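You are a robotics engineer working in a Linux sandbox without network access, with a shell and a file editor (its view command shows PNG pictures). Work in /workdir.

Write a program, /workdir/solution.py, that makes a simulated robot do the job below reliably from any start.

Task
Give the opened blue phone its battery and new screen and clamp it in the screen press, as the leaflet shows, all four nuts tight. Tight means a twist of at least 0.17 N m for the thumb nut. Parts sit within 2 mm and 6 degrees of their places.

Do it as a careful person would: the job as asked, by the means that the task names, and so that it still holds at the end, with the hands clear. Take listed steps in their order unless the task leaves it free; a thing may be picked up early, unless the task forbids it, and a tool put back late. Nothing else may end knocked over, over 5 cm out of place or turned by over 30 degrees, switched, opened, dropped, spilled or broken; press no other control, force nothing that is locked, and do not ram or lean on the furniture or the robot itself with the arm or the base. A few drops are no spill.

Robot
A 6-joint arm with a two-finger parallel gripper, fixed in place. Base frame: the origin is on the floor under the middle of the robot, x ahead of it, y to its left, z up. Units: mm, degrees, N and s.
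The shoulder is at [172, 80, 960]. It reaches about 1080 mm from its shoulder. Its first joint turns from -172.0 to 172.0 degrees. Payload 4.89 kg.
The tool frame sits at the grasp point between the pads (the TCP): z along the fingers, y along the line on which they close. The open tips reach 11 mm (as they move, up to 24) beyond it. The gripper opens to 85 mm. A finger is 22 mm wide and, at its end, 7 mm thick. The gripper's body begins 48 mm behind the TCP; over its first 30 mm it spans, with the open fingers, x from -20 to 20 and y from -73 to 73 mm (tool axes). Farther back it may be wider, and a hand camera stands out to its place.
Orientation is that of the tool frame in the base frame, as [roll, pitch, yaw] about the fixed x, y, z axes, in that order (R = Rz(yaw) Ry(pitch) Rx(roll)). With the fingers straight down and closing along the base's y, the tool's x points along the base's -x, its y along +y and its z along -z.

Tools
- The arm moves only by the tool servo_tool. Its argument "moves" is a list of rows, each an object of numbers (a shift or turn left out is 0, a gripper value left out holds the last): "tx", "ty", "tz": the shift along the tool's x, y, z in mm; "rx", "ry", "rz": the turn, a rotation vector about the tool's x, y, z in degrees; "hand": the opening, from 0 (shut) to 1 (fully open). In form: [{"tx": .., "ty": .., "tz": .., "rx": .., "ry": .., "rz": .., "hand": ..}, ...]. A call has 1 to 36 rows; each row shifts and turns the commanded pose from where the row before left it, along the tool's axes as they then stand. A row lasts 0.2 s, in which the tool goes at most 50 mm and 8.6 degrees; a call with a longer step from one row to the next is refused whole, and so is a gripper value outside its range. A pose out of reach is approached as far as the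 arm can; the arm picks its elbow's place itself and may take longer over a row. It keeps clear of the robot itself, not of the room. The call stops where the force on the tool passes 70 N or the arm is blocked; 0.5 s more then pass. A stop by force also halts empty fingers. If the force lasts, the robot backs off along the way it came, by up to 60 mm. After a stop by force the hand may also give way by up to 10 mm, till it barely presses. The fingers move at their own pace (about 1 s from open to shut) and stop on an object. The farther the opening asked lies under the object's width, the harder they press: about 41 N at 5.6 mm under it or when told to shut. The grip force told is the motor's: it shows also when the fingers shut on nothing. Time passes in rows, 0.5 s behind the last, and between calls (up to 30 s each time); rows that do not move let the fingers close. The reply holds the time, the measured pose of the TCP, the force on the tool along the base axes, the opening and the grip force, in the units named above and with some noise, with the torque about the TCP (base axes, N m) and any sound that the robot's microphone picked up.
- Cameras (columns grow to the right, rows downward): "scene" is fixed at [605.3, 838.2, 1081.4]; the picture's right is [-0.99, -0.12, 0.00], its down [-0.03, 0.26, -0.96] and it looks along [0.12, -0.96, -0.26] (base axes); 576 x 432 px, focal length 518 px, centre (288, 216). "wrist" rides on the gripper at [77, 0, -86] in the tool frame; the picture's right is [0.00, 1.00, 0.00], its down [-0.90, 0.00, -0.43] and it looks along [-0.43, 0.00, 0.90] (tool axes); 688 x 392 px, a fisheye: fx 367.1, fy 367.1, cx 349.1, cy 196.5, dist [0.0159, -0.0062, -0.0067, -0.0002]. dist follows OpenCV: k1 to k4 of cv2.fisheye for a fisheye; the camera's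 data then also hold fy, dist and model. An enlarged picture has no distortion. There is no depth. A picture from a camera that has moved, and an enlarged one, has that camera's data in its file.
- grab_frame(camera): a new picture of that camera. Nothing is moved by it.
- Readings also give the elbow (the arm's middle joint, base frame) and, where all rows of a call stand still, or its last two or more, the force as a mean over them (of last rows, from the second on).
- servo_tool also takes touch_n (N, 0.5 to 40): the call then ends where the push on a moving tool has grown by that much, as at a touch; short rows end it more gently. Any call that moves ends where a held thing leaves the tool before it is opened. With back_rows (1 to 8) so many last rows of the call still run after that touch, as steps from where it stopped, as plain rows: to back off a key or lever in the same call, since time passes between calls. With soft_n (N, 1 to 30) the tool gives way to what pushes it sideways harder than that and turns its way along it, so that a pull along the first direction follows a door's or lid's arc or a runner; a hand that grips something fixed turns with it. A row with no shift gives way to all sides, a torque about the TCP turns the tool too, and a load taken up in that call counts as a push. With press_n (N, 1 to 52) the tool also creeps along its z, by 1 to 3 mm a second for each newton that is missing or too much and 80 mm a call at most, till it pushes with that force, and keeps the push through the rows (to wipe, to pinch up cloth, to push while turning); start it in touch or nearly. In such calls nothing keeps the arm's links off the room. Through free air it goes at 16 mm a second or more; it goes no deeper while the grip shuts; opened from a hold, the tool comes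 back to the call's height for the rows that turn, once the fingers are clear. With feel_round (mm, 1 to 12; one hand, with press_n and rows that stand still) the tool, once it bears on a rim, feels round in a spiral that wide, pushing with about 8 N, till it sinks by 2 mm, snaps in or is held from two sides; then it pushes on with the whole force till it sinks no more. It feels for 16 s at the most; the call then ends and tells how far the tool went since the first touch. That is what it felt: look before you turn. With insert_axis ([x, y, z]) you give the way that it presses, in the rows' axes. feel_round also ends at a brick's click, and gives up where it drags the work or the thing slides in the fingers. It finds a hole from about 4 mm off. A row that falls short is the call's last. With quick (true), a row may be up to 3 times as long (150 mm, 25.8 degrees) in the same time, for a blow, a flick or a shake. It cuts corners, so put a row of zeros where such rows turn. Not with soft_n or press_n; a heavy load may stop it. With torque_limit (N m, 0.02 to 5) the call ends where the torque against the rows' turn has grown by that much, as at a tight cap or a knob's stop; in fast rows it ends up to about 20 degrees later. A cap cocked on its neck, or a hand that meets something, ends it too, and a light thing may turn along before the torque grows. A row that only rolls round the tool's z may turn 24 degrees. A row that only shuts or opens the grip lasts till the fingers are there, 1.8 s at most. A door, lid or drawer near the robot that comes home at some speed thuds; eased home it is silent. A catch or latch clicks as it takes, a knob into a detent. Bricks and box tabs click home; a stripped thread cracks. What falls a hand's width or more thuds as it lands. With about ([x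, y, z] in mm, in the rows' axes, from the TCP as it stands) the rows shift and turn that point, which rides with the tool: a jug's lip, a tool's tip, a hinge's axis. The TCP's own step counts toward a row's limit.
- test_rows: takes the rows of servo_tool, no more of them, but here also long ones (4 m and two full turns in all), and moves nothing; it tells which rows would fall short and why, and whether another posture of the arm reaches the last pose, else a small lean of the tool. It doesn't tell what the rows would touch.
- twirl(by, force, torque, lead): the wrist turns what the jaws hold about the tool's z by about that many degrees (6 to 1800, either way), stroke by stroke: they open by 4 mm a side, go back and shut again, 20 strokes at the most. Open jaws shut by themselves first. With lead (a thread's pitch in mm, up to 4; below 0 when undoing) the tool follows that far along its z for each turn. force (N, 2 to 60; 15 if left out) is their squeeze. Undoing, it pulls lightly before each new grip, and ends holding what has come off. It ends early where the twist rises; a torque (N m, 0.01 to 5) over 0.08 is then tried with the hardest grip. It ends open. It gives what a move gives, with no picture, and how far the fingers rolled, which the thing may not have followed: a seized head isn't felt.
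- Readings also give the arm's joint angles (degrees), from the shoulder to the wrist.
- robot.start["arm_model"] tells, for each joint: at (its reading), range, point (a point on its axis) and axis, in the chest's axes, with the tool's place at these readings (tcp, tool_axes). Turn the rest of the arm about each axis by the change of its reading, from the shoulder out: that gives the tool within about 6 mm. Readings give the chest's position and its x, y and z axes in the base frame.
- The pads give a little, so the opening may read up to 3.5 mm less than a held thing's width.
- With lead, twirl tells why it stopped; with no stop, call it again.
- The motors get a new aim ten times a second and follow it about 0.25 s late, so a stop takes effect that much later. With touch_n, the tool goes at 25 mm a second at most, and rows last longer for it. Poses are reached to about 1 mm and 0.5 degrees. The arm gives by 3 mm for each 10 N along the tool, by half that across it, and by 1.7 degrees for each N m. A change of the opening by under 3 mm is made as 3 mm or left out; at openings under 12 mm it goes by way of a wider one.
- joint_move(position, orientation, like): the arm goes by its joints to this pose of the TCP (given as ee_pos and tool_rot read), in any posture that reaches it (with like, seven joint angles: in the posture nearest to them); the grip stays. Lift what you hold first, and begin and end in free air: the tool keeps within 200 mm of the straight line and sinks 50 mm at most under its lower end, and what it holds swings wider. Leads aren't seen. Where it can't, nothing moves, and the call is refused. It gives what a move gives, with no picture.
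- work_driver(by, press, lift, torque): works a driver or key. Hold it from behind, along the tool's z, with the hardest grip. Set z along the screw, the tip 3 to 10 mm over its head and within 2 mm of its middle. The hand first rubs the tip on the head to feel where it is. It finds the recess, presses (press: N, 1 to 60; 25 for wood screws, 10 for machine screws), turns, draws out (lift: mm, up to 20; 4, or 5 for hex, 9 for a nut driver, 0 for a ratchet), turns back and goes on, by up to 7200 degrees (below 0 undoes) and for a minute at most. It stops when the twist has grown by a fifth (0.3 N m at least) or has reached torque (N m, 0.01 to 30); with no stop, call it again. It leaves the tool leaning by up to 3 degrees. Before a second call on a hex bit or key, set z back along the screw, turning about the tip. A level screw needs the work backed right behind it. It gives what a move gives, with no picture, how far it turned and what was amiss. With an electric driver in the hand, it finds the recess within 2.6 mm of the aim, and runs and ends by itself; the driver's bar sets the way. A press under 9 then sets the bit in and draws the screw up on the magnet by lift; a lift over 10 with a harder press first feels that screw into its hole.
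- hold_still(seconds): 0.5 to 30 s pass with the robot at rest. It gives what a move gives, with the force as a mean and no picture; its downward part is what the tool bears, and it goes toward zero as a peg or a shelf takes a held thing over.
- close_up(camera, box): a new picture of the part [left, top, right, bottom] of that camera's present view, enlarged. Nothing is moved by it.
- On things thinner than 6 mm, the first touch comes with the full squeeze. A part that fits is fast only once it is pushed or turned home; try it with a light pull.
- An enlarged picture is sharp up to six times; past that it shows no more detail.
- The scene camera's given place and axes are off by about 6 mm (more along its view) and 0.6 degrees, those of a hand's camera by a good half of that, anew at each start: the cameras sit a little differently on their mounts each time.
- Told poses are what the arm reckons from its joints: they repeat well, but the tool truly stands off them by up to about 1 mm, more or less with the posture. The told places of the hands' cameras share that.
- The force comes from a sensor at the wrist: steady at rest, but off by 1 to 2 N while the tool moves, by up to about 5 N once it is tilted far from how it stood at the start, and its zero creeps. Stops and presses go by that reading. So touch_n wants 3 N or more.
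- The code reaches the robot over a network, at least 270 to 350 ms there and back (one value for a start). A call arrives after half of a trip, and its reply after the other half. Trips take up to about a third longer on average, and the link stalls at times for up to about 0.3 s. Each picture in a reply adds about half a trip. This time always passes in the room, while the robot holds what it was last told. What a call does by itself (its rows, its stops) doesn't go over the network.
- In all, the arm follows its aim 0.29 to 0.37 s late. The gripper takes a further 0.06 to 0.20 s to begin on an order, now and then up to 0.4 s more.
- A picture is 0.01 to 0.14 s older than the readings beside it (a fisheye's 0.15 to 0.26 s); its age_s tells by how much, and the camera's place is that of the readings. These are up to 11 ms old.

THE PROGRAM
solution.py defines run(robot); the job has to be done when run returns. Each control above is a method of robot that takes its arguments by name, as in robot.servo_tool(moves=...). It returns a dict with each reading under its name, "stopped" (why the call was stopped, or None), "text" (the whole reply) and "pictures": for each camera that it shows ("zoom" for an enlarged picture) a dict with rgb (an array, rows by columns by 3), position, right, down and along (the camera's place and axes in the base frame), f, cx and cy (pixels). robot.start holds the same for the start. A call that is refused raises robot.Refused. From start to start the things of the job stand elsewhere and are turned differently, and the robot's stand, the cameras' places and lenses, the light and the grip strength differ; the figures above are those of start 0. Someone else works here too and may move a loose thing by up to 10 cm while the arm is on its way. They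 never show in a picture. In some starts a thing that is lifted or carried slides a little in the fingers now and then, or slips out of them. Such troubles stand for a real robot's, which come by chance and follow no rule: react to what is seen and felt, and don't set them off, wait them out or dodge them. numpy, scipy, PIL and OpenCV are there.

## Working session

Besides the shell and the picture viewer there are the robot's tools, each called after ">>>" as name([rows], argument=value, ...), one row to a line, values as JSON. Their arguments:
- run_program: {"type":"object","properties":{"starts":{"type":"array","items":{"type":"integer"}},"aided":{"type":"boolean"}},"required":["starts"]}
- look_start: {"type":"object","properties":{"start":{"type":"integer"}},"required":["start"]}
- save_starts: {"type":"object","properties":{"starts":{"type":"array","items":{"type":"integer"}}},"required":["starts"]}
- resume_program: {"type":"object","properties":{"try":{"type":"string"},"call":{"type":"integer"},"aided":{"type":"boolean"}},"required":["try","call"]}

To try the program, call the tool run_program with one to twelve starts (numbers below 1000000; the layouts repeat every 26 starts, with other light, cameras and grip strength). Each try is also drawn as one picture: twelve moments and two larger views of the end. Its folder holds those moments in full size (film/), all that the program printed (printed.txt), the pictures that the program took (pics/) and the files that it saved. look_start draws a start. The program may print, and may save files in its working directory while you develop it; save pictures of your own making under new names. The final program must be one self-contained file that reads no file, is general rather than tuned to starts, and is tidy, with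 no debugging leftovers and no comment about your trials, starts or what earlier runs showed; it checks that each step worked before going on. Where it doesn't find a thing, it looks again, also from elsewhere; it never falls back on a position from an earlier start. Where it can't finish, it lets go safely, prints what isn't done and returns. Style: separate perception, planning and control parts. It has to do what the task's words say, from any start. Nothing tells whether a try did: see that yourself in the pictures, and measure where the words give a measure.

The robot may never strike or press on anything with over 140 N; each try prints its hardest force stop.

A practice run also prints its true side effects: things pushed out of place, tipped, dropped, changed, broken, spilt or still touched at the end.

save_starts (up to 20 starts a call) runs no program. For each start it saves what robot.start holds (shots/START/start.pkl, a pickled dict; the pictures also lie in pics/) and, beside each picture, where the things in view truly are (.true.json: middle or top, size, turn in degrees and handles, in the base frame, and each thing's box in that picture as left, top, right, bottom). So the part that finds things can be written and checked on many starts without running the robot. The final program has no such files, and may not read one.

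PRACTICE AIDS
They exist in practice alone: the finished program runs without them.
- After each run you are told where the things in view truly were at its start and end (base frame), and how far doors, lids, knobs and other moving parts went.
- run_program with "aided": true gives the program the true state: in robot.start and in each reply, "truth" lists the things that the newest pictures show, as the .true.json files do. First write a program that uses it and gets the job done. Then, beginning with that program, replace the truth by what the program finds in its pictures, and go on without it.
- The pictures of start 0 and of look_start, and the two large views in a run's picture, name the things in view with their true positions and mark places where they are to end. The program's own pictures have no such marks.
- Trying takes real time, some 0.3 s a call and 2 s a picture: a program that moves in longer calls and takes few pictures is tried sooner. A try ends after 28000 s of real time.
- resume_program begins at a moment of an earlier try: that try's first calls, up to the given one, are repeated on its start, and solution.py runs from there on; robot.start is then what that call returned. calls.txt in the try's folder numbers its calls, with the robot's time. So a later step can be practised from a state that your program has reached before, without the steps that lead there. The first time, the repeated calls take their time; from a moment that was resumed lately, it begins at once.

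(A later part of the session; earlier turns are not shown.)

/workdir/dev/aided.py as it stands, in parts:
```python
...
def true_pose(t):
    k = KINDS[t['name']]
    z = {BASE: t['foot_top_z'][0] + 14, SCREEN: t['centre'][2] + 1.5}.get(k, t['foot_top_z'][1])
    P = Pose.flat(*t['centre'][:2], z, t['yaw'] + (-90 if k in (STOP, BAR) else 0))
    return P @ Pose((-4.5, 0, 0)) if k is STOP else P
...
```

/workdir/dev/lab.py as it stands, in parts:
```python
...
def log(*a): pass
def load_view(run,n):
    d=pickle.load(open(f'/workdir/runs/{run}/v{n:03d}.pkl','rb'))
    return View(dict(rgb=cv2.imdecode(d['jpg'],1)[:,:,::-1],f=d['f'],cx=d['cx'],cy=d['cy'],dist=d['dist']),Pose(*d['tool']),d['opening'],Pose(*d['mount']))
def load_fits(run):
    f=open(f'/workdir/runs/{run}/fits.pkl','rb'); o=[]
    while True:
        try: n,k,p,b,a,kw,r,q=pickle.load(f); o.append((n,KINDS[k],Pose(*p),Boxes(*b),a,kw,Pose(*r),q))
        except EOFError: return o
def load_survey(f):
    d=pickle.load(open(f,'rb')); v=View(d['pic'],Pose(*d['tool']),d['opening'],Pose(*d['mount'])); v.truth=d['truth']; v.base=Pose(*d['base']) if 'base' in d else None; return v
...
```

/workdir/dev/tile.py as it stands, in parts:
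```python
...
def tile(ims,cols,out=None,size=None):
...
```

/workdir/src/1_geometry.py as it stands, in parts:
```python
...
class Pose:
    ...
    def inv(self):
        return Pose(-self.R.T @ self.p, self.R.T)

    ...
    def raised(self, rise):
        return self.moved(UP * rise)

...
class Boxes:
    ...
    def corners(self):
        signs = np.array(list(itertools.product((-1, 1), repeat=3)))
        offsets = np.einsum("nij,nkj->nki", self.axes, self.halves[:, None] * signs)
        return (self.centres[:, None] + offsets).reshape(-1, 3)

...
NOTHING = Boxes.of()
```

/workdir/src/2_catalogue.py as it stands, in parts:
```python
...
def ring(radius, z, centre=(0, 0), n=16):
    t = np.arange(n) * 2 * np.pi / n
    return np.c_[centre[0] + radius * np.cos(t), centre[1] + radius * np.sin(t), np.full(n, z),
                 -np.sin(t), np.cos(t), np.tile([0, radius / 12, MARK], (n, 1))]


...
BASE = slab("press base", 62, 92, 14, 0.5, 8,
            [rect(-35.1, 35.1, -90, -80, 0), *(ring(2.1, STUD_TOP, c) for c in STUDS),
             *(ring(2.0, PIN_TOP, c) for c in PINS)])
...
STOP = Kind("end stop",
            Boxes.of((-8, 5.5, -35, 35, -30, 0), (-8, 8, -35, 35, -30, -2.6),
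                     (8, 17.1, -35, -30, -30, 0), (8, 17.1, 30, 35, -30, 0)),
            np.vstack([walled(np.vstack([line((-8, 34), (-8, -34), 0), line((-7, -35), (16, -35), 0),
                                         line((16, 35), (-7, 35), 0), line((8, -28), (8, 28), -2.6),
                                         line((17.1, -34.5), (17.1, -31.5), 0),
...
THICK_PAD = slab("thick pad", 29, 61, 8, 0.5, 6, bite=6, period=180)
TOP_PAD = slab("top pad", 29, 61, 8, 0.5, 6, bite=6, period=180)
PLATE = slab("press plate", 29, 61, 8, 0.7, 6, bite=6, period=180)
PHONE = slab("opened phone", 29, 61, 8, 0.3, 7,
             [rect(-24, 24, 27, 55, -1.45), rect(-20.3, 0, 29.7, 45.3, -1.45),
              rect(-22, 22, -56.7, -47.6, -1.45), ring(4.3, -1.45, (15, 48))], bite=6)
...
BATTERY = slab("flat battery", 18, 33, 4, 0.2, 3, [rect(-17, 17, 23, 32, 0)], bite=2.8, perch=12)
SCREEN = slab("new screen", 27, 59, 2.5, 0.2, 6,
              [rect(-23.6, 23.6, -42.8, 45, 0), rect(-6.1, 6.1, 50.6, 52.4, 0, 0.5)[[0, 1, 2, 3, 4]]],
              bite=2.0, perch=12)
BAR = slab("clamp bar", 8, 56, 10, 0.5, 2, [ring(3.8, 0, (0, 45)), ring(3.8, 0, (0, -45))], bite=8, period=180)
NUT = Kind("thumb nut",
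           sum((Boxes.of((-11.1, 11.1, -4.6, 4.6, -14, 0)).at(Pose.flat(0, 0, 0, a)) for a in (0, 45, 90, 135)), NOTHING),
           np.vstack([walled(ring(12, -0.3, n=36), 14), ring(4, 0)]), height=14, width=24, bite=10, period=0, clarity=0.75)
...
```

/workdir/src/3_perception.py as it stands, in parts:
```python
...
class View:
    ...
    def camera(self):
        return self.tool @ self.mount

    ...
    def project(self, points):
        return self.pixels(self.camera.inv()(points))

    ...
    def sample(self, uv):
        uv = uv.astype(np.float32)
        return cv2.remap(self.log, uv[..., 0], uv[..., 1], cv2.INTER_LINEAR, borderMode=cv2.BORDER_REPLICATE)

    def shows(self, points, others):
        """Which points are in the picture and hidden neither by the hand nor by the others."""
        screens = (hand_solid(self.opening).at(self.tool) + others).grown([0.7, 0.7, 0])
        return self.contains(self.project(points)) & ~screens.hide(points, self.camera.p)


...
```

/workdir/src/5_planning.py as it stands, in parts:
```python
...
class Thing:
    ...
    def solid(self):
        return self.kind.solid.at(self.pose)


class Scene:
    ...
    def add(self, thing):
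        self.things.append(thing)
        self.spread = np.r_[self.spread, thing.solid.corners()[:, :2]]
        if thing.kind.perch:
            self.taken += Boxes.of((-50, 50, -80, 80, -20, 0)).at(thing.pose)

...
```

```bash
cd /workdir; cat src/7_job.py
```

```text
# ======================================================================================
# The job
# ======================================================================================

SEEN = 0.45         # the share of a part's edges that must be found for it to count as seen
ATTEMPTS = 8


class Job:
    def __init__(self, robot):
        self.arm = Arm(robot)
        self.reach = self.arm.reach
        self.eye = Eye(self.arm)
        self.scene = None
        self.held = None        # the thing in the fingers, and its grasp

    # ---- looking -------------------------------------------------------------------

    def calibrate(self, base):
        """Look at the base from several sides to learn where the camera sits on the hand."""
        _, azimuth = self.reach.polar(base.p)
        corners = BASE.solid.grown(8).at(base).corners()
        views = []
        for spin, lean, back in ((0, -20, 70), (0, 0, 0), (-110, 0, 20), (110, 0, 20)):
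            spot = base.p + UP * 150 - heading(azimuth) * back
            self.arm.travel(hand_pose(spot, azimuth + spin, (0, lean, 0)), spot[2], FULL_OPENING)
            views.append(self.eye.look(corners))
        self.arm.jaws(45)
        fingers = [self.eye.look(self.arm.pose(finger_edges(self.arm.opening)[:, :3]), 25)]
        base, self.eye.mount, quality = calibrate(views, fingers, base, self.eye.mount, NOTHING)
        log("calibrated", base, quality, self.eye.mount.p)
        return base

    def see(self, thing, view, sigma, spans=None):
        pose, quality = fit(view, thing.kind, thing.pose, self.scene.solids(thing), sigma, spans)
        log("see", thing.kind.name, pose, quality, (thing.pose.inv() @ pose))
        return pose, quality

    def see_base(self, view):
        pose, quality = self.see(self.scene.base, view, (2, 2, 0.2, 0, 0, 1), (3, 3, 0, 0, 0, 1.5))
        if quality < SEEN:
            raise Trouble("the base is not where it was")
        self.scene.move_base(pose)

    def see_held(self, view):
        """Measure how the part sits in the fingers; it may have slid or swung between the pads."""
        thing, grasp = self.held
        thing.pose = view.tool @ grasp.tool.inv()
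        closing = np.abs(grasp.tool.R[:, 1]) > 0.7
        pose, quality = self.see(thing, view, np.r_[np.where(closing, 0.3, [2, 2, 0.3]), np.where(closing, 1, 0.3)])
        if quality < 0.75 * thing.kind.clarity:
            slid = self.see(thing, view, np.r_[np.where(closing, 0.3, 3), np.where(closing, 5, 0.3)],
                            np.r_[np.where(closing, 0, [12, 12, 5]), np.where(closing, 12, 0)])
            if slid[1] > quality + 0.1:
                pose, quality = slid
        thing.pose, grasp.tool = pose, pose.inv() @ view.tool
        if quality < 0.3:
            raise Trouble(f"it is unclear how the {thing.kind.name} sits in the fingers")

    def inspect(self, thing):
        """Look at a loose part from close by."""
        radius, azimuth = self.reach.polar(thing.pose.p)
        height = max(self.clear_height(), thing.pose.p[2] + 105 + 0.8 * max(0.0, radius - 900))
        self.arm.travel(hand_pose(self.reach.point(radius + 10, azimuth, height), azimuth), height, FULL_OPENING)
        view = self.eye.look(thing.solid.grown(14).corners())
        pose, quality = self.see(thing, view, (3, 3, 0.3, 0, 0, 3), (10, 10, 0, 0, 0, 8))
        if quality < 0.75 * thing.kind.clarity:
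            raise Trouble(f"the {thing.kind.name} is not where it was")
        thing.pose = pose

    # ---- handling ------------------------------------------------------------------

    def clear_height(self):
        """The height of the TCP at which the hand, and what it holds, pass over everything."""
        if not self.held:
            return self.scene.top() + 35
        thing, grasp = self.held
        hanging = self.arm.pose.p[2] - thing.kind.solid.at(self.arm.pose @ grasp.tool.inv()).corners()[:, 2].min()
        return self.scene.top(thing) + 10 + max(hanging, 25.0)

    def pick(self, thing, grasp):
        kind = thing.kind

        def at_part():
            return grasp.arrival(thing.pose)

        self.arm.travel(at_part().raised(max(grasp.bite + 12, self.clear_height() - at_part().p[2])),
                        self.clear_height(), grasp.opening)
        if self.arm.follow(self.arm.route([at_part().raised(grasp.bite + 10)], 5.0), touch_n=8):
            raise Trouble(f"the hand met something over the {kind.name}")
        view = self.eye.look(thing.solid.grown(4).corners())
        pose, quality = self.see(thing, view, (2, 2, 0.3, 0, 0, 1.5), (2.5, 2.5, 0, 0, 0, 1.5))
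        if quality < SEEN:
            raise Trouble(f"the {kind.name} is no longer under the hand")
        thing.pose = pose
        if self.arm.feel_along([at_part().raised(grasp.bite + 2.5), at_part()], 6):
            raise Trouble(f"the fingers met something beside the {kind.name}")
        self.arm.settle(at_part(), (1, 1, 0.3 if grasp.bite < 4 else 0.7), 1)
        off = at_part().inv() @ self.arm.pose
        if not self.arm.grip(grasp.width):
            raise Trouble(f"the {kind.name} is not between the fingers")
        log("gripped", self.arm.opening, self.arm.squeeze, self.arm.force)
        grasp.tool = grasp.tool @ Pose(off.p * [1, 0, 1], turn(turn_of(off.R) * [0, 1, 0]))
        self.held = thing, grasp

    def let_go(self, slack):
        self.arm.jaws(self.held[1].width + slack)
        self.held = None

    def park(self, goal):
        """Set the held part down on the mat."""
        thing, grasp = self.held
        height = self.clear_height()
        self.arm.travel((goal @ grasp.tool).raised(height - (goal @ grasp.tool).p[2]), height)
        self.see_held(self.eye.look(self.held_corners()))
        end = goal @ grasp.tool
        self.arm.move(end.raised(22))
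        self.arm.feel_along([end.raised(-6)], 5)
        if self.arm.pose.p[2] > end.p[2] + 3:
            self.scene.taken += thing.kind.solid.at(goal)
            raise Trouble(f"something lies where the {thing.kind.name} was to be set down")
        thing.pose = goal
        self.let_go(8)

    def held_corners(self):
        thing, grasp = self.held
        return thing.kind.solid.grown(8).at(self.arm.pose @ grasp.tool.inv()).corners()

    def hook(self, thing, path, outcome):
        """Swing a far part nearer with the shut fingertips."""
        height = self.clear_height()
        self.arm.travel(path[0].raised(height - path[0].p[2]), height, 0)
        self.arm.move(path[0].raised(thing.kind.height + 25))
        if self.arm.feel_along(path[:1], 6):
            raise Trouble(f"the fingers met something behind the {thing.kind.name}")
        self.arm.feel_along(path[1:], 12)
        thing.pose = outcome

    def place(self, step, goal):
        """Carry the held part to its seat, correcting by sight on the way down, and let it go there."""
        thing, grasp = self.held
        turned = self.scene.seat(step).inv() @ goal

        def target():
            return letting_go(self.scene, step, self.scene.seat(step) @ turned @ grasp.tool, grasp.width)

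        height = self.clear_height()
        self.arm.travel(target().raised(height - target().p[2]), height)
        rises = [step.lead_in + 5, step.lead_in + 2] if step.ledge is None else [step.lead_in + 3, 3.5, 0]
        for rise in rises:
            view = self.eye.look(np.r_[self.scene.base.solid.corners(), self.held_corners()])
            self.see_held(view)
            self.see_base(view)
            if not can_deliver(self.scene, self.reach, thing, target(), grasp.width):
                raise Trouble(f"the {thing.kind.name} has slid too far in the fingers")
            here = target().raised(max(self.arm.aim.p[2] - target().p[2], rise + 2))
            if self.arm.follow(self.arm.route([here, target().raised(rise)], 5.0), touch_n=8):
                raise Trouble(f"the {thing.kind.name} met something over its seat")
        if step.ledge is None:
            self.arm.settle(target().raised(rises[-1]), (0.4, 0.4, 1), 0.3)
            self.push_home(target().raised(THREAD_START if thing.kind is NUT else 0))
        else:
            self.arm.settle(target(), (0.25, 0.25, 0.3), 0.2)
        log("down", target().inv() @ self.arm.pose, self.arm.force)
        thing.pose = self.scene.seat(step) @ turned
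        if thing.kind is NUT:
            self.spin_down(thing, THREAD_START - 0.7)
        else:
            self.let_go(3.2 if thing.kind is BATTERY else 5)

    def push_home(self, end):
        """Lower the held part until it bears; a catch on the way gets a second, firmer try."""
        for force in (7, 12):
            self.arm.feel_along([end.raised(-2)], force)
            if self.arm.pose.p[2] < end.p[2] + 1.5:
                return
            log("caught", end.inv() @ self.arm.pose, self.arm.force)
            self.arm.move(end.raised(self.arm.pose.p[2] - end.p[2] + 2.5))
        raise Trouble(f"the {self.held[0].kind.name} does not go home")

    def spin_down(self, nut, travel):
        """Run the nut in the fingers down its thread in long strokes; stops early if it binds."""
        self.held = None
        spot = np.r_[nut.pose.p[:2], self.arm.pose.p[2]]
        left = 360.0 * travel / THREAD_PITCH
        while True:
            stroke = np.clip(165 - self.reach.solve(self.arm.aim)[2], 0, left)
            spot = spot - UP * THREAD_PITCH * stroke / 360
            bound = self.arm.roll(stroke, spot, torque_limit=0.1)
            log("stroke", stroke, bound, self.arm.force, self.arm.reply["ft_torque"][2], self.arm.pose.p - spot)
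            self.arm.jaws(NUT.width + 7)
            left -= stroke
            if bound or left < 5:
                return
            self.arm.aim = Pose(self.arm.pose.p, self.arm.aim.R)
            self.arm.roll(-min(left, 165 + self.reach.solve(self.arm.aim)[2]), spot)
            if not self.arm.grip(NUT.width):
                raise Trouble("the nut is no longer on its stud")

    def check_seated(self, thing, step):
        """Step back and see that the part sits in its place."""
        self.arm.travel(self.arm.aim.raised(max(45, self.clear_height() - self.arm.aim.p[2])), 0)
        self.arm.jaws(FULL_OPENING)
        view = self.eye.look(self.scene.base.solid.corners())
        thing.fitted = True
        try:
            self.see_base(view)
        finally:
            thing.fitted = False
        seat = thing.pose
        pose, quality = self.see(thing, view, (1, 1, 1.5, 1, 1, 1))
        off = seat.inv() @ pose
        log("placed", thing.kind.name, off, quality)
        if quality < SEEN or length(off.p[:2]) > 1.8 or abs(off.p[2]) > 1.6 or abs(off.yaw) > 3 or off.tilt > 2:
            raise Trouble(f"the {thing.kind.name} is not seated")
        thing.pose, thing.fitted = self.see(thing, view, (1, 1, 0, 0, 0, 1))[0], True

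    def recover(self):
        """After a mishap: raise the hand, set down what it still holds, and take stock anew."""
        if not self.arm.holding:
            self.held = None
            self.arm.jaws(self.arm.opening + 4)
        self.arm.travel(self.arm.aim.raised(max(0.0, self.clear_height() - self.arm.aim.p[2])), 0)
        if self.held:
            thing, grasp = self.held
            thing.pose = self.arm.pose @ grasp.tool.inv()
            for goal, _ in parking_places(self.scene, self.reach, thing):
                if can_deliver(self.scene, self.reach, thing, goal @ grasp.tool, grasp.width):
                    return self.park(goal)
        self.take_stock()

    # ---- the steps -----------------------------------------------------------------

    def try_step(self, step):
        """One move towards getting a part in; returns whether it is in."""
        scene, reach = self.scene, self.reach
        if not scene.loose(step.kind):
            raise Trouble(f"no {step.kind.name} was found")
        thing = min(scene.loose(step.kind), key=lambda t: reach.polar(t.pose.p)[0])
        self.inspect(thing)
        if way := plan_fitting(scene, reach, thing, step):
            log("plan fit", step.kind.name, spin_and_lean(way[0].tool), way[0].tool.p, way[0].slack, way[0].aside)
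            self.pick(thing, way[0])
            self.place(step, way[1])
            self.check_seated(thing, step)
            return True
        if way := plan_parking(scene, reach, thing, step):
            log("plan park", step.kind.name, spin_and_lean(way[0].tool), way[0].tool.p, way[0].slack, way[0].aside, way[1])
            self.pick(thing, way[0])
            self.park(way[1])
        elif way := plan_hooking(scene, reach, thing):
            log("plan hook", way[0][0], spin_and_lean(way[0][0]), way[1])
            self.hook(thing, *way)
            self.take_stock()
        else:
            raise Trouble(f"there is no way to take the {step.kind.name}")
        return False

    def persist(self, action, *arguments):
        """Repeat an action until it reports success, recovering from mishaps in between."""
        mishap = None
        for _ in range(ATTEMPTS):
            try:
                if mishap or self.held:
                    self.recover()
                    mishap = None
                    if self.held:
                        continue
                if action(*arguments):
                    return
            except Trouble as trouble:
                log("TROUBLE", trouble)
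                mishap = trouble
        raise mishap or Trouble("the part could not be brought within reach")

    def turn_nut(self, nut, torque):
        """Turn a nut until it takes the torque; returns how far it went."""
        swing = self.reach.solve(hand_pose(nut.pose.p, 0))[0]
        at_nut = hand_pose(nut.pose.p + UP * (tip_reach(NUT.width) - NUT.bite), swing + 40)
        self.arm.travel(at_nut.raised(NUT.bite + 14), self.clear_height(), NUT.width + 10)
        if self.arm.feel_along([at_nut], 8):
            raise Trouble("the fingers met something beside a nut")
        for _ in range(2):
            reply = self.arm.twirl(by=400, torque=torque, lead=THREAD_PITCH)
            log("twirl", torque, reply["stopped"], reply["ft_torque"], reply["text"].split("chest axes")[0].split("\n")[0], {k: v for k, v in reply.items() if k in ("fingers rolled", "strokes") or "tw" in k})
            if reply["stopped"]:
                break

    def tighten(self):
        nuts = [thing for thing in self.scene.things if thing.kind is NUT and thing.fitted]
        for torque in (0.05, NUT_TORQUE, NUT_TORQUE):
            for nut in nuts:
                self.turn_nut(nut, torque)
        return True

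    def run(self):
        self.survey()
        for step in LEAFLET:
            self.persist(self.try_step, step)
        self.persist(self.tighten)
        self.arm.travel(self.arm.aim.raised(120), 0)
        self.eye.look(self.scene.base.solid.corners())

    def outposts(self):
        """Poses from which the bench is searched."""
        radius, azimuth = self.reach.polar(self.scene.base.pose.p)
        far = np.clip(radius - 80, 620, 740)
        for out, swing, spin in ((far, 17, 0), (far, -2, 0), (far, -21, 0), (470, -20, 0), (470, 15, 0)):
            yield hand_pose(self.reach.point(out, azimuth + swing, self.scene.mat + 320), azimuth + swing + spin)


def run(robot):
    Job(robot).run()
```

```bash
cd /workdir; for f in dev/aided.py dev/debug.py dev/resume.py dev/x_tight.py dev/lab.py dev/digest.py dev/show.py dev/plantest.py dev/ed.py build.sh; do echo "#### $f"; cat $f; done; ls runs | tail -40; ls runs/018_start14 | head -30; nproc; free -g
```

```text
#### dev/aided.py

KINDS = {k.name: k for k in (BASE, STOP, THICK_PAD, TOP_PAD, PLATE, PHONE, BATTERY, SCREEN, BAR, NUT)}
def true_pose(t):
    k = KINDS[t['name']]
    z = {BASE: t['foot_top_z'][0] + 14, SCREEN: t['centre'][2] + 1.5}.get(k, t['foot_top_z'][1])
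    P = Pose.flat(*t['centre'][:2], z, t['yaw'] + (-90 if k in (STOP, BAR) else 0))
    return P @ Pose((-4.5, 0, 0)) if k is STOP else P
def aided_stock(self):
    sc = self.scene; sc.things = [t for t in sc.things if t.fitted]
    for pose in self.outposts():
        self.arm.travel(pose, pose.p[2], FULL_OPENING)
        r = self.arm.robot.grab_frame(camera='wrist'); v = self.eye.view(r['pictures']['wrist'])
        DBG['s'] = DBG.get('s', 0) + 1
        pickle.dump(dict(pic=r['pictures']['wrist'], tool=(v.tool.p, v.tool.R), mount=(v.mount.p, v.mount.R), opening=v.opening, truth=r['truth'], base=(sc.base.pose.p, sc.base.pose.R)), open(f"s{DBG['s']:02d}.pkl", 'wb'))
        for t in r['truth'] + (self.arm.robot.start['truth'] if DBG['s'] == 5 else []):
            if t['name'] in KINDS and t['name'] != 'press base':
                P = true_pose(t).raised(sc.mat - 742)
                if not any(o.kind.name == t['name'] and length(o.pose.p - P.p) < 6 for o in sc.things):
                    sc.add(Thing(KINDS[t['name']], P))
                    if DBG['s'] > 5 or t['tilt']: log('stock', t['name'], t['centre'], t['yaw'], t['tilt'])
def aided_survey(self):
    T = self.arm.robot.start['truth']
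    for az in (0, -35):
        self.arm.travel(hand_pose(self.reach.point(620, az, 1080), az), 1080, FULL_OPENING)
        r = self.arm.robot.grab_frame(camera='wrist'); v = self.eye.view(r['pictures']['wrist'])
        pickle.dump(dict(pic=r['pictures']['wrist'], tool=(v.tool.p, v.tool.R), mount=(v.mount.p, v.mount.R), opening=v.opening, truth=r['truth']), open(f"b{-az:02d}.pkl", 'wb'))
    self.scene = Scene(self.calibrate(true_pose([t for t in T if t['name'] == 'press base'][0])))
    self.take_stock()
Job.survey = aided_survey; Job.take_stock = aided_stock
#### dev/debug.py

import pickle, time
np.set_printoptions(suppress=True, precision=2, linewidth=200)
Pose.__repr__ = lambda s: f"<{s.p[0]:.2f} {s.p[1]:.2f} {s.p[2]:.2f} r {turn_of(s.R)[0]:.1f} {turn_of(s.R)[1]:.1f} yaw {s.yaw:.2f}>"
DBG = dict(n=0, arm=None, fits=[])
def log(*a):
    print(f"[{DBG['arm'].reply.get('clock', 0):.0f}s]" if DBG['arm'] else '', *[round(float(x), 2) if isinstance(x, (float, np.floating)) else x for x in a], flush=True)
_init = Arm.__init__
def _arm_init(self, robot): _init(self, robot); DBG['arm'] = self
Arm.__init__ = _arm_init
_look = Eye.look
def _eye_look(self, *a, **k):
    v = _look(self, *a, **k); DBG['n'] += 1; v.n = DBG['n']; v.canvas = v.rgb[:, :, ::-1].copy()
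    pickle.dump(dict(jpg=cv2.imencode('.jpg', v.canvas, [1, 97])[1], f=v.f, cx=v.centre[0], cy=v.centre[1], dist=v.dist, tool=(v.tool.p, v.tool.R), mount=(v.mount.p, v.mount.R), opening=v.opening), open(f'v{v.n:03d}.pkl', 'wb'))
    return v
Eye.look = _eye_look
_fit = fit
def fit(view, kind, pose, others, *a, **k):
    p, q = _fit(view, kind, pose, others, *a, **k)
    if hasattr(view, 'n'):
        col = (255, 0, 255) if kind is BASE else (0, 255, 0) if q > .4 else (0, 0, 255)
        for u in view.project(p(visible_edges(view, kind, p, others)[:, :3])): cv2.circle(view.canvas, tuple(np.rint(u * 16).astype(int)), 14, col, -1, cv2.LINE_AA, 4)
        cv2.putText(view.canvas, str(view.n), (5, 22), 0, .7, (0, 255, 255), 2)
        cv2.imwrite(f'v{view.n:03d}.jpg', view.canvas)
        pickle.dump((view.n, kind.name, (pose.p, pose.R), (others.centres, others.axes, others.halves), a, k, (p.p, p.R), q), open('fits.pkl', 'ab'))
        DBG['last'] = view.n
    return p, q
_log = log
def log(*a): _log(*(((f"v{DBG.get('last')}",) if a[0] == 'see' else ()) + a))
import sys
sys.stdout = open('log.txt', 'w')
_run = run
def run(robot):
    try: _run(robot)
    except Exception:
        import traceback; traceback.print_exc(file=sys.stdout); sys.stdout.flush(); print('CRASH', traceback.format_exc()[-300:], file=sys.stderr)
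_note = Arm.note
def _arm_note(self, reply):
    r = _note(self, reply)
    known = ('clock', 'ee_pos', 'tool_rot', 'contact_force', 'mean force', 'ft_torque', 'grip_width', 'gripper_force', 'joint', 'elbow', 'chest', 'truth', 'fingers rolled', 'strokes')
    extra = [l for l in reply.get('text', '').split('\n') if l.strip() and not l.startswith(known)]
    if extra and DBG['arm']: log('  !', ' | '.join(extra)[:300])
    return r
Arm.note = _arm_note
#### dev/resume.py
import glob
def resumed(robot, run):
    """A Job as it stood in an earlier try; the scene comes from the truth."""
    s = int(run.split('start')[-1])
    st = pickle.load(open(f'/workdir/runs/{run}/start.pkl' if glob.glob(f'/workdir/runs/{run}/start.pkl') else f'/workdir/shots/{s}/start.pkl', 'rb'))
    now = robot.hold_still(seconds=.5)
    robot.start.clear(); robot.start.update(st)
    job = Job(robot)
    job.arm.note(now); job.arm.aim = job.arm.pose
    job.eye.mount = Pose(*pickle.load(open(sorted(glob.glob(f'/workdir/runs/{run}/v*.pkl'))[-1], 'rb'))['mount'])
    T = truth(robot)
    job.scene = Scene(true_pose([t for t in T if t['name'] == 'press base'][0]))
    for t in T:
        if t['name'] in KINDS and t['name'] != 'press base':
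            P = true_pose(t); local = job.scene.base.pose.inv()(P.p)
            job.scene.add(Thing(KINDS[t['name']], P, abs(local[0]) < 62 and abs(local[1]) < 92))
    return job
def truth(robot): return robot.close_up(camera='scene', box=[0, 0, 576, 432])['truth']
def brief(robot):
    T = truth(robot)
    return ' '.join(f"{t['name'].split()[-1][:4]}:" + (f"{t['yaw']:.0f}/{t['centre'][2]:.0f}" if t['name'] != 'press base' else f"{t['centre'][:2]}{t['yaw']:.0f}") + (f"t{t['tilt']}" if t['tilt'] else '') for t in T if t['name'] in ('press base', 'thumb nut', 'end stop', 'clamp bar'))
#### dev/x_tight.py
def run(robot):
    job = resumed(robot, '018_start14'); arm = job.arm
    nuts = [t for t in job.scene.things if t.kind is NUT]
    log(brief(robot))
    def goto(i, roll=-100):
        p = [t for t in truth(robot) if t['name'] == 'thumb nut'][i]['centre']
        swing = job.reach.solve(hand_pose(p, 0))[0]
        at = hand_pose(np.r_[p[:2], 813 + tip_reach(24) - NUT.bite], swing - roll)
        arm.travel(at.raised(16), at.p[2] + 16, 33); arm.move(at); return at
    for rnd, (n, st) in enumerate([(1, 120), (1, 40), (2, 15), (2, 15), (2, 15), (2, 15), (2, 15), (2, 15), (2, 15)]):
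        for i in range(4):
            at = goto(i); arm.jaws(0); tq = []
            for k in range(n):
                arm.roll(st, at.p); tq.append(arm.reply['ft_torque'][2])
            f = arm.force
            arm.jaws(33); a = brief(robot); robot.hold_still(seconds=2); b = brief(robot)
            log(rnd, i, tq, f, a, '' if a == b else '\n      THEN ' + b)
#### dev/lab.py
import sys,json,pickle,time,os,glob; os.chdir('/tmp'); _out=sys.stdout; sys.path.insert(0,'/workdir/dev')
exec(compile(''.join(open(f).read() for f in sorted(glob.glob('/workdir/src/[0-9]*.py'))),'all','exec'))
exec(open('/workdir/dev/aided.py').read().split('def aided_stock')[0])
from tile import tile
np.set_printoptions(suppress=True, precision=2, linewidth=200)
Pose.__repr__ = lambda s: f"<{s.p[0]:.2f} {s.p[1]:.2f} {s.p[2]:.2f} r {turn_of(s.R)[0]:.1f} {turn_of(s.R)[1]:.1f} yaw {s.yaw:.2f}>"
def log(*a): pass
def load_view(run,n):
    d=pickle.load(open(f'/workdir/runs/{run}/v{n:03d}.pkl','rb'))
    return View(dict(rgb=cv2.imdecode(d['jpg'],1)[:,:,::-1],f=d['f'],cx=d['cx'],cy=d['cy'],dist=d['dist']),Pose(*d['tool']),d['opening'],Pose(*d['mount']))
def load_fits(run):
    f=open(f'/workdir/runs/{run}/fits.pkl','rb'); o=[]
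    while True:
        try: n,k,p,b,a,kw,r,q=pickle.load(f); o.append((n,KINDS[k],Pose(*p),Boxes(*b),a,kw,Pose(*r),q))
        except EOFError: return o
def load_survey(f):
    d=pickle.load(open(f,'rb')); v=View(d['pic'],Pose(*d['tool']),d['opening'],Pose(*d['mount'])); v.truth=d['truth']; v.base=Pose(*d['base']) if 'base' in d else None; return v
def draw(view,items,scale=1):
    c=cv2.resize(view.rgb[:,:,::-1].copy(),None,fx=scale,fy=scale)
    for kind,p,col in items:
        for u in view.project(p(visible_edges(view,kind,p,NOTHING)[:,:3])): cv2.circle(c,tuple(np.rint(((u+.5)*scale-.5)*16).astype(int)),12,col,-1,cv2.LINE_AA,4)
    return c
#### dev/digest.py
import sys,glob,re
for d in sorted(glob.glob(f'/workdir/runs/{sys.argv[1]}_start*'),key=lambda d:int(d.split('start')[-1])):
    L=open(d+'/log.txt').read().split('\n'); print('==',d.split('/')[-1])
    pat=re.compile(sys.argv[2]); n=0
    for l in L:
        if pat.search(l):
            print(re.sub(r'<[-\d. ]+r [-\d. ]+yaw [-\d.]+> (?=[\d.]+ <)','',l)[:170]); n+=1
            if n>=int(sys.argv[3] if len(sys.argv)>3 else 30): break
#### dev/show.py
import sys,glob,cv2; sys.path.insert(0,'/workdir/dev')
from tile import tile
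d=sorted(glob.glob(f'/workdir/runs/{sys.argv[1]}'))[-1]; cols=int(sys.argv[2]); size=int(sys.argv[3])
ns=[]
for a in sys.argv[4:]:
    ns+=list(range(int(a.split('-')[0]),int(a.split('-')[-1])+1))
import pickle,os
def get(n):
    f=f'{d}/v{n:03d}.jpg'
    return cv2.imread(f) if os.path.exists(f) else cv2.imdecode(pickle.load(open(f[:-3]+'pkl','rb'))['jpg'],1)
tile([get(n) for n in ns],cols,'/tmp/a.png',size or None)
#### dev/plantest.py
import sys,json,pickle,time,os; os.chdir('/tmp'); out=sys.stdout; sys.path.insert(0,'/workdir')
from solution import *
import solution; sys.stdout=out
if not hasattr(solution,'true_pose'): exec(open('/workdir/dev/aided.py').read().split('def aided_stock')[0])
for s in map(int,sys.argv[1:] or range(26)):
    t0=time.time(); st=pickle.load(open(f'/workdir/shots/{s}/start.pkl','rb')); reach=Reach(st); T={}
    for c in('scene','wrist'):
        for t in json.load(open(f'/workdir/shots/{s}/pics/000_{c}.true.json'))['things']: T[(t['name'],tuple(t['centre']))]=t
    sc=Scene(true_pose([t for t in T.values() if t['name']=='press base'][0]))
    for t in T.values():
        if t['name'] in KINDS and t['name']!='press base': sc.add(Thing(KINDS[t['name']],true_pose(t)))
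    o=[]
    for step in LEAFLET:
        if not sc.loose(step.kind): o.append('?'); continue
        th=min(sc.loose(step.kind),key=lambda t:reach.polar(t.pose.p)[0]); d=step.kind.name.split()[-1][:4]
        if step.ledge is not None and not any(t.kind is PHONE and t.fitted for t in sc.things): continue
        for i in range(4):
            if w:=plan_fitting(sc,reach,th,step):
                g=w[0]; room=roomiest(g,th.pose,sc.solids(th))[1]; l=spin_and_lean(g.tool)[1][1]
                if room<2.4 or l or g.width==70 or g.bite!=step.kind.bite: d+=f'(room {room:.1f} w{g.width:.0f} l{l:.0f} b{g.bite})'
                th.pose,th.fitted=w[1],True; break
            if w:=plan_parking(sc,reach,th,step): d+=f' P{spin_and_lean(w[0].tool)[1][1]:.0f}w{w[0].width:.0f}'; th.pose=w[1]
            elif w:=plan_hooking(sc,reach,th): d+=f' H{spin_and_lean(w[0][0])[1][1]:.0f}'; th.pose=w[1]
            else: d+=' NONE'; break
        if len(d)>4: o.append(d)
    print(s,f'{time.time()-t0:.0f}s',' | '.join(o),flush=True)
#### dev/ed.py
def sub(f,a,b):
    f='/workdir/src/'+f if '/' not in f else f
    s=open(f).read(); assert s.count(a)>=1,(f,a); open(f,'w').write(s.replace(a,b,1))
#### build.sh
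#!/bin/bash
# usage: build.sh [extra dev files...]
cd /workdir; cat src/[0-9]*.py > solution.py
for f in "$@"; do cat dev/$f.py >> solution.py; done
python -m py_compile solution.py && wc -l solution.py
002_start1
004_start0
005_start0
006_start0
007_start0
008_start0
009_start0
010_start0
010_start2
010_start23
010_start7
011_start4
012_start0
013_start0
014_start0
015_start0
016_start0
016_start3
017_start0
018_start11
018_start13
018_start14
018_start15
018_start17
018_start18
018_start2
018_start22
018_start6
018_start7
018_start8
018_start9
019_start14
020_start14
021_start14
022_start14
b00.pkl
b35.pkl
calls.txt
film
film.png
fits.pkl
log.txt
pics
printed.txt
s01.pkl
s02.pkl
s03.pkl
s04.pkl
s05.pkl
s06.pkl
s07.pkl
s08.pkl
s09.pkl
s10.pkl
s11.pkl
s12.pkl
s13.pkl
s14.pkl
s15.pkl
s16.pkl
s17.pkl
s18.pkl
s19.pkl
s20.pkl
s21.pkl
2
               total        used        free      shared  buff/cache   available
Mem:               3           0           3           0           0           3
Swap:              0           0           0
```

View /workdir/start0/pics/000_scene.png

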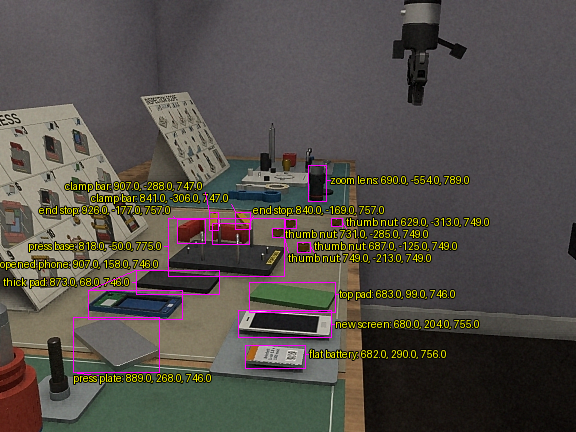

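```bash
cd /workdir; cat dev/tile.py; cat > /tmp/t1.py <<'E'
exec(open('/workdir/dev/lab.py').read())
ims=[]
for s in (14,7):
    for n in ('b00','b35','s01','s02','s03','s04'):
        v=load_survey(f'/workdir/runs/018_start{s}/{n}.pkl'); ims.append(v.rgb[:,:,::-1].copy())
        if s==14: print(n, v.tool, v.camera.p, v.base)
tile(ims,3,'/tmp/a.png',None)
E
python /tmp/t1.py
```

```text
import sys,cv2,numpy as np
def tile(ims,cols,out=None,size=None):
    if size: ims=[cv2.resize(m,(int(m.shape[1]*size/max(m.shape[:2])),int(m.shape[0]*size/max(m.shape[:2]))),interpolation=cv2.INTER_AREA) for m in ims]
    ims=[m if m.ndim==3 else cv2.cvtColor(m,cv2.COLOR_GRAY2BGR) for m in ims]
    H=max(m.shape[0] for m in ims); W=max(m.shape[1] for m in ims)
    rows=(len(ims)+cols-1)//cols
    o=np.zeros((rows*H,cols*W,3),np.uint8)
    for i,m in enumerate(ims): o[i//cols*H:i//cols*H+m.shape[0],i%cols*W:i%cols*W+m.shape[1]]=m
    if out: cv2.imwrite(out,o)
    return o
if __name__=='__main__':
    tile([cv2.imread(f) for f in sys.argv[4:]],int(sys.argv[2]),sys.argv[1],int(sys.argv[3]) or None)
b00 <680.40 0.50 1080.40 r 0.2 -180.0 yaw -179.89> [ 603.15   -0.01 1167.24] None
b35 <567.70 -355.70 1080.30 r 53.8 171.7 yaw 145.21> [ 503.8  -312.24 1167.12] None
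s01 <755.70 70.70 1061.10 r -9.3 179.7 yaw -174.04> [ 680.57   62.97 1145.86] <824.07 -151.09 755.44 r 0.0 0.0 yaw -89.94>
s02 <740.00 -159.80 1061.60 r 20.4 178.7 yaw 166.98> [ 666.19 -142.54 1146.11] <824.07 -151.09 755.44 r 0.0 0.0 yaw -89.94>
s03 <651.20 -372.40 1062.20 r -49.7 -172.9 yaw 147.92> [ 587.14 -332.78 1147.14] <824.07 -151.09 755.44 r 0.0 0.0 yaw -89.94>
s04 <461.90 -242.80 1061.50 r -48.9 -173.0 yaw 148.42> [ 397.77 -203.61 1146.59] <824.07 -151.09 755.44 r 0.0 0.0 yaw -89.94>
```

View /tmp/a.png

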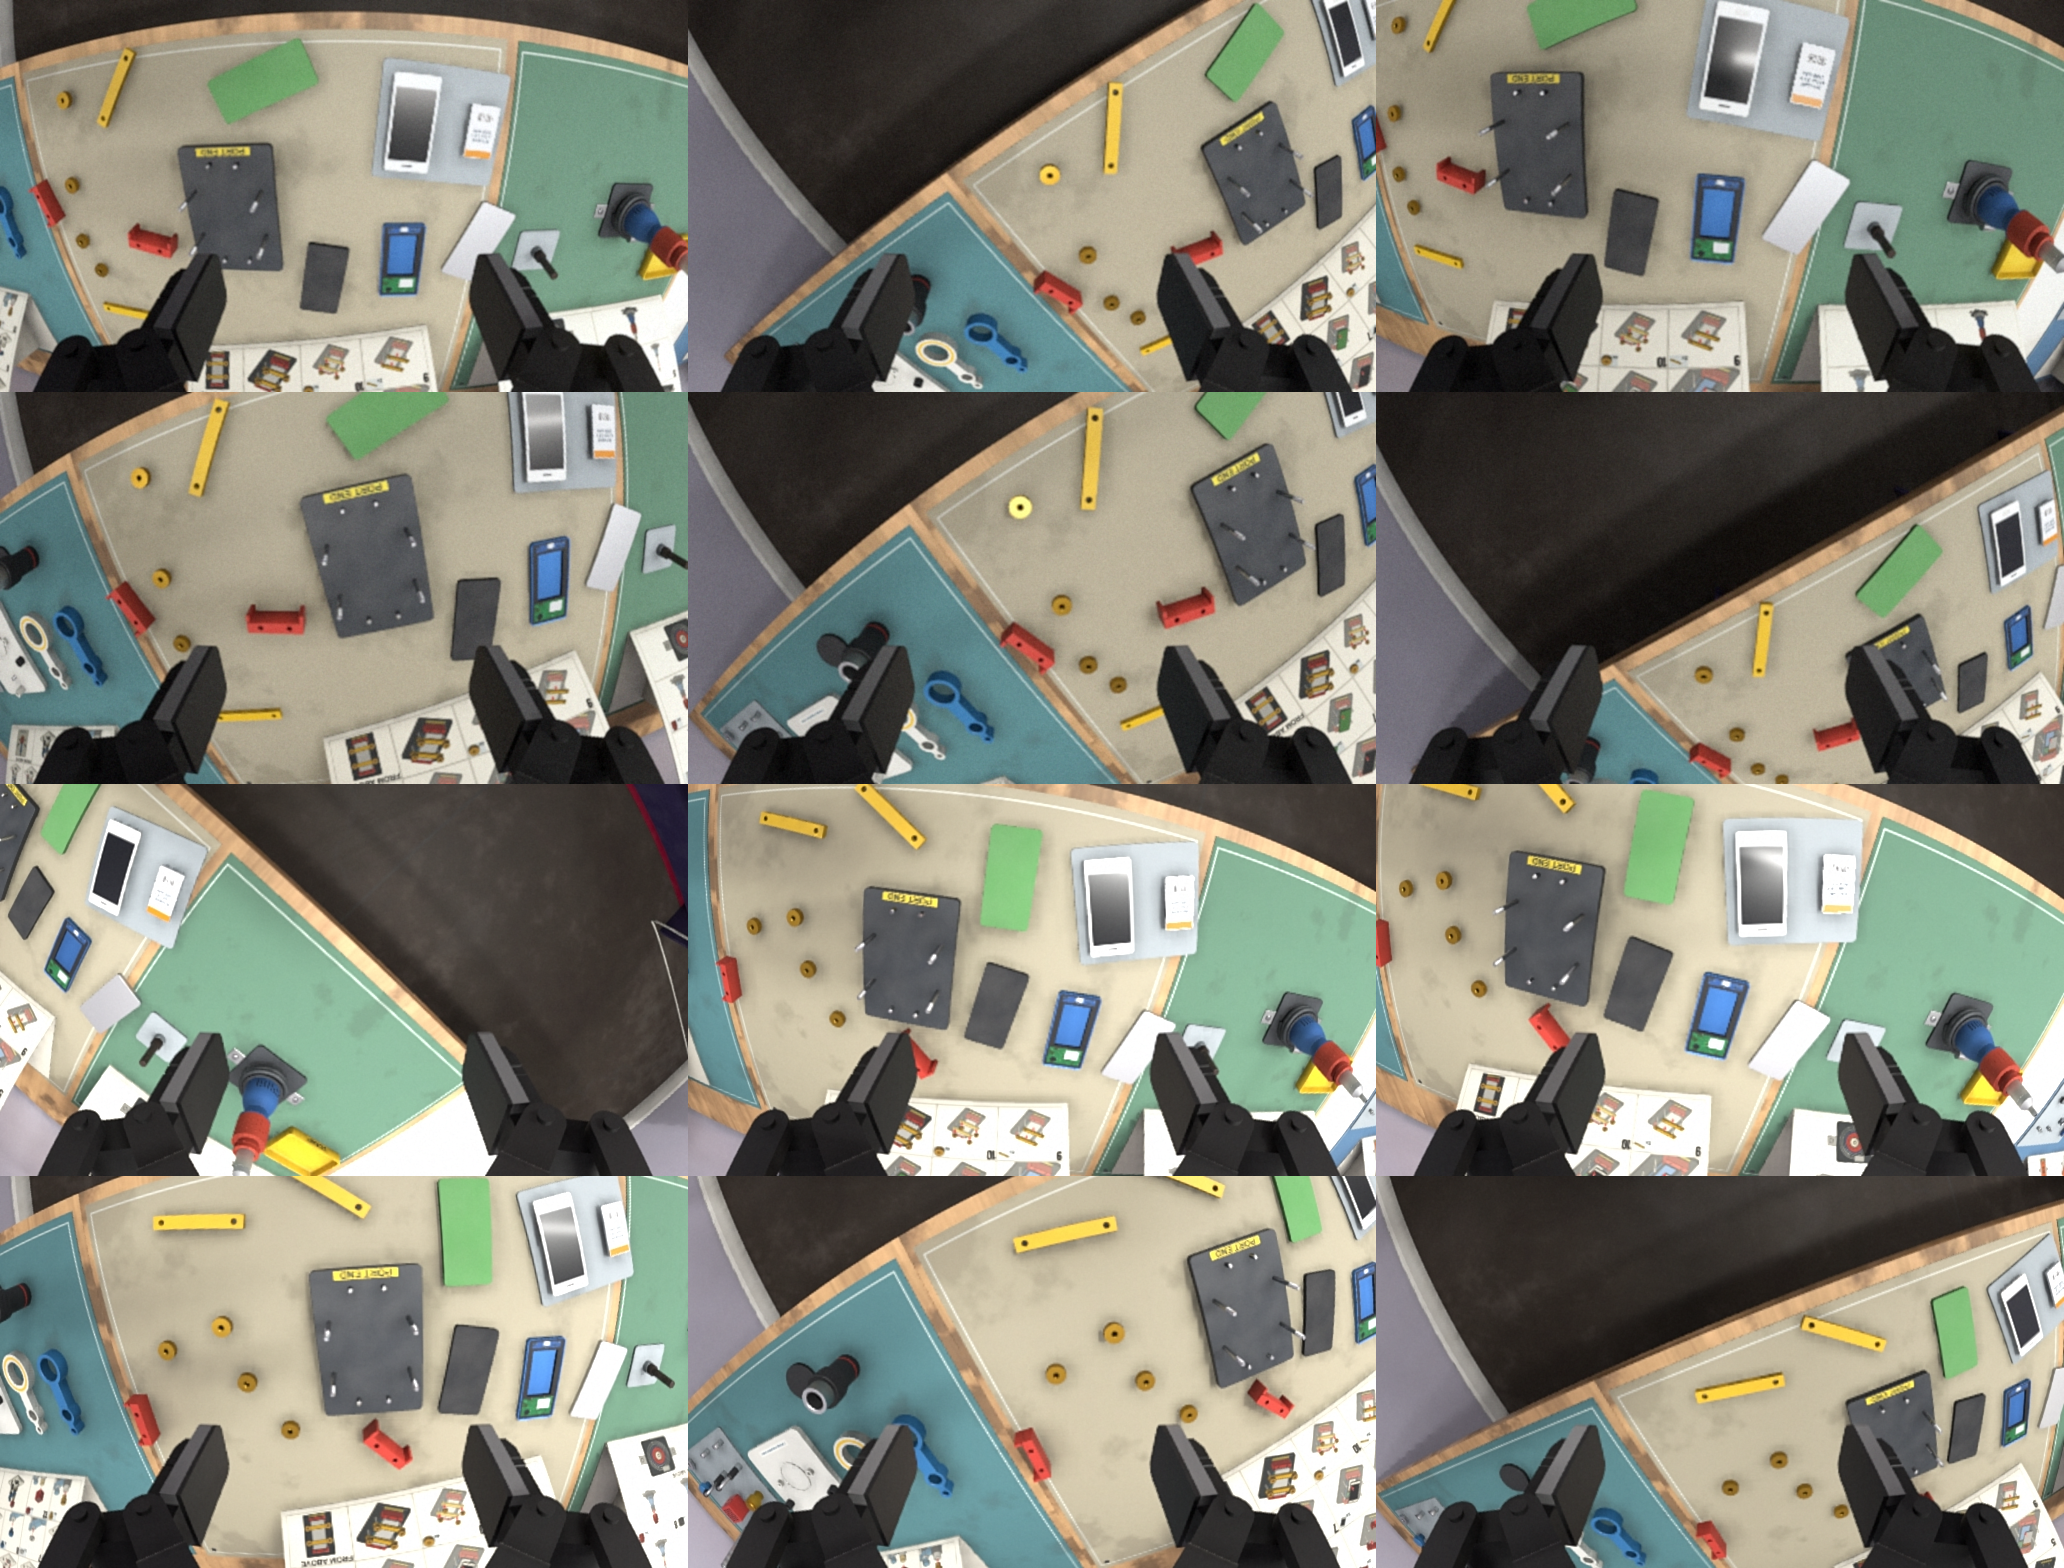

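```bash
cd /workdir; cat > /tmp/t2.py <<'E'
exec(open('/workdir/dev/lab.py').read())
def area(x0, x1, y0, y1, z=0.0, nx=3, ny=3):
    return np.array([(x, y, z) for x in np.linspace(x0, x1, nx) for y in np.linspace(y0, y1, ny)])
PT={'base body':(BASE,np.r_[area(-55,-55,-75,80,0,1,6),area(55,55,-75,80,0,1,6)]),'base label':(BASE,np.r_[area(-32,32,-88,-82,0,8,2)]),
'stop':(STOP,area(-4,3,-30,30,0,2,4)),'thick':(THICK_PAD,area(-22,22,-52,52)),'top':(TOP_PAD,area(-22,22,-52,52)),'plate':(PLATE,area(-22,22,-52,52)),
'bay':(PHONE,area(-12,12,-35,15,-5)),'pcb':(PHONE,area(4,20,31,39,-1.5)),'rim':(PHONE,np.r_[area(-25,-25,-40,20,0,1,4),area(25,25,-40,20,0,1,4)]),
'batt':(BATTERY,area(-14,14,-8,18)),'orange':(BATTERY,area(-13,13,27.5,27.5,0,4,1)),'frame':(SCREEN,np.r_[area(-20,20,-55,-50,0,2,2),area(-20,20,49,55,0,2,2)]),'disp':(SCREEN,area(-18,18,-36,38)),
'bar':(BAR,area(-3,3,-34,34,0,2,5)),'nut':(NUT,ring(8,0,n=8)[:,:3])}
D={k:[] for k in PT}; lv=[]
for d in sorted(glob.glob('/workdir/runs/018_start*')):
    for n in ('b00','b35','s01','s02','s03'):
        v=load_survey(f'{d}/{n}.pkl'); L=v.log.mean(2); level=np.percentile(L,85); lv.append(level)
        if n[0]=='b': continue
        for t in v.truth:
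            for k,(kind,pts) in PT.items():
                if t['name']==kind.name:
                    P=true_pose(t).raised(v.base.p[2]-756)(pts)
                    if v.shows(P,NOTHING).all():
                        c=v.sample(v.project(P)[None])[0]; c=np.median(np.c_[c[:,0]-c[:,1],c[:,2]-c[:,1],c.mean(1)-level],0); D[k].append(c)
print(np.percentile(lv,[0,5,50,95,100]))
for k,x in D.items():
    x=np.array(x); print(f'{k:11s}',len(x),*[np.percentile(x[:,i],[0,10,50,90,100]) for i in range(3)])
E
python /tmp/t2.py; grep -n "TROUBLE\|slip\|left the\|thud" runs/018_start2/log.txt | head; grep -n "TROUBLE\|slip\|left the\|thud" runs/018_start11/log.txt | head
```

```text
[5.01 5.08 5.22 5.4  5.47]
base body   36 [-0.04 -0.02 -0.01  0.04  0.06] [-0.05 -0.02 -0.01  0.04  0.06] [-0.81 -0.77 -0.6  -0.57 -0.55]
base label  36 [0.03 0.05 0.08 0.12 0.14] [-0.69 -0.64 -0.59 -0.51 -0.4 ] [-0.52 -0.34 -0.17 -0.09 -0.08]
stop        54 [0.67 0.72 0.79 0.88 0.92] [-0.17 -0.16 -0.12 -0.08 -0.04] [-0.58 -0.53 -0.45 -0.33 -0.28]
thick       33 [-0.02 -0.    0.02  0.06  0.08] [-0.06 -0.04 -0.02  0.01  0.05] [-0.94 -0.84 -0.75 -0.69 -0.66]
top         11 [-0.35 -0.34 -0.33 -0.27 -0.26] [-0.44 -0.44 -0.43 -0.4  -0.4 ] [-0.4  -0.35 -0.3  -0.24 -0.18]
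plate       23 [-0.02 -0.    0.01  0.06  0.07] [-0.04 -0.04 -0.01  0.01  0.05] [-0.05  0.03  0.15  0.22  0.25]
bay         29 [-0.46 -0.44 -0.42 -0.36 -0.28] [0.31 0.31 0.35 0.38 0.4 ] [-0.38 -0.33 -0.24 -0.14 -0.05]
pcb         29 [-0.52 -0.49 -0.43 -0.35 -0.28] [-0.4  -0.38 -0.34 -0.26 -0.22] [-0.66 -0.63 -0.59 -0.55 -0.52]
rim         24 [-0.1  -0.09 -0.06 -0.02  0.01] [0.02 0.06 0.09 0.14 0.15] [-0.85 -0.81 -0.72 -0.58 -0.56]
batt        20 [-0.01 -0.01  0.    0.02  0.03] [-0.04 -0.03 -0.01  0.01  0.01] [0.15 0.27 0.31 0.35 0.38]
orange      23 [0.1  0.18 0.28 0.35 0.38] [-0.68 -0.62 -0.41 -0.24 -0.14] [-0.16 -0.15 -0.02  0.13  0.2 ]
frame       12 [-0.01 -0.01  0.    0.01  0.01] [-0.05 -0.04 -0.01  0.    0.  ] [0.15 0.17 0.32 0.39 0.39]
disp        17 [-0.01 -0.    0.01  0.05  0.08] [-0.06 -0.05 -0.03 -0.01 -0.  ] [-0.96 -0.81 -0.42 -0.02  0.11]
bar         54 [0.09 0.14 0.19 0.23 0.25] [-1.11 -1.05 -0.91 -0.79 -0.69] [-0.33 -0.27 -0.16 -0.09 -0.05]
nut         127 [0.   0.1  0.23 0.27 0.31] [-0.95 -0.87 -0.78 -0.62 -0.22] [-0.81 -0.69 -0.49  0.05  0.31]
109:[376s] TROUBLE the press plate is no longer under the hand
147:[486s]   ! stopped in row 5: the held thing left the tool; the commanded pose is now the measured one
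148:[486s] TROUBLE the part slipped out of the fingers
155:[511s] TROUBLE the clamp bar is not where it was
162:[537s] TROUBLE the clamp bar is not where it was
169:[563s] TROUBLE the clamp bar is not where it was
176:[589s] TROUBLE the clamp bar is not where it was
183:[614s] TROUBLE the clamp bar is not where it was
190:[640s] TROUBLE the clamp bar is not where it was
197:[666s] TROUBLE the clamp bar is not where it was
48:[219s]   ! stopped in row 6: the held thing left the tool; the commanded pose is now the measured one
49:[219s] TROUBLE the part slipped out of the fingers
63:[244s] TROUBLE the thick pad is not where it was
90:[298s] TROUBLE the thick pad does not go home
94:[308s] TROUBLE something lies where the thick pad was to be set down
95:[317s]   ! heard: thud
96:[317s] TROUBLE the part slipped out of the fingers
110:[338s] TROUBLE the thick pad is not where it was
124:[364s] TROUBLE the thick pad is not where it was
```

```bash
cd /workdir; cat > /tmp/t3.py <<'E'
exec(open('/workdir/dev/lab.py').read())
F=load_fits('018_start14'); ims=[]; done=set()
for n,k,p,b,a,kw,r,q in F:
    if k.name in done or q<.85 or k in (NUT,STOP): continue
    done.add(k.name); v=load_view('018_start14',n)
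    h=np.abs(k.solid.corners()).max(0); eye=r.inv()(v.camera.p)
    for sx,sy in ((1,1),(-1,-1)):
        c=np.array([sx*h[0],sy*h[1]]); g=(np.arange(240)-160)/10
        X,Y=np.meshgrid(c[0]+sx*g,c[1]+sy*g); P=np.dstack([X,Y,X*0-.3])
        uv=v.project(r(P)).astype(np.float32); im=cv2.remap(v.rgb[:,:,::-1],uv[...,0],uv[...,1],cv2.INTER_CUBIC).copy()
        for R in (3,6,9):
            for t in np.linspace(0,np.pi/2,7): cv2.circle(im,(int(160-R*10+R*10*np.cos(t)),int(160-R*10+R*10*np.sin(t))),1,(0,0,255),-1)
        cv2.putText(im,k.name,(3,15),0,.5,(255,0,255),1); ims.append(im)
tile(ims,6,'/tmp/a.png')
E
python /tmp/t3.py
```

```text
(no output)
```

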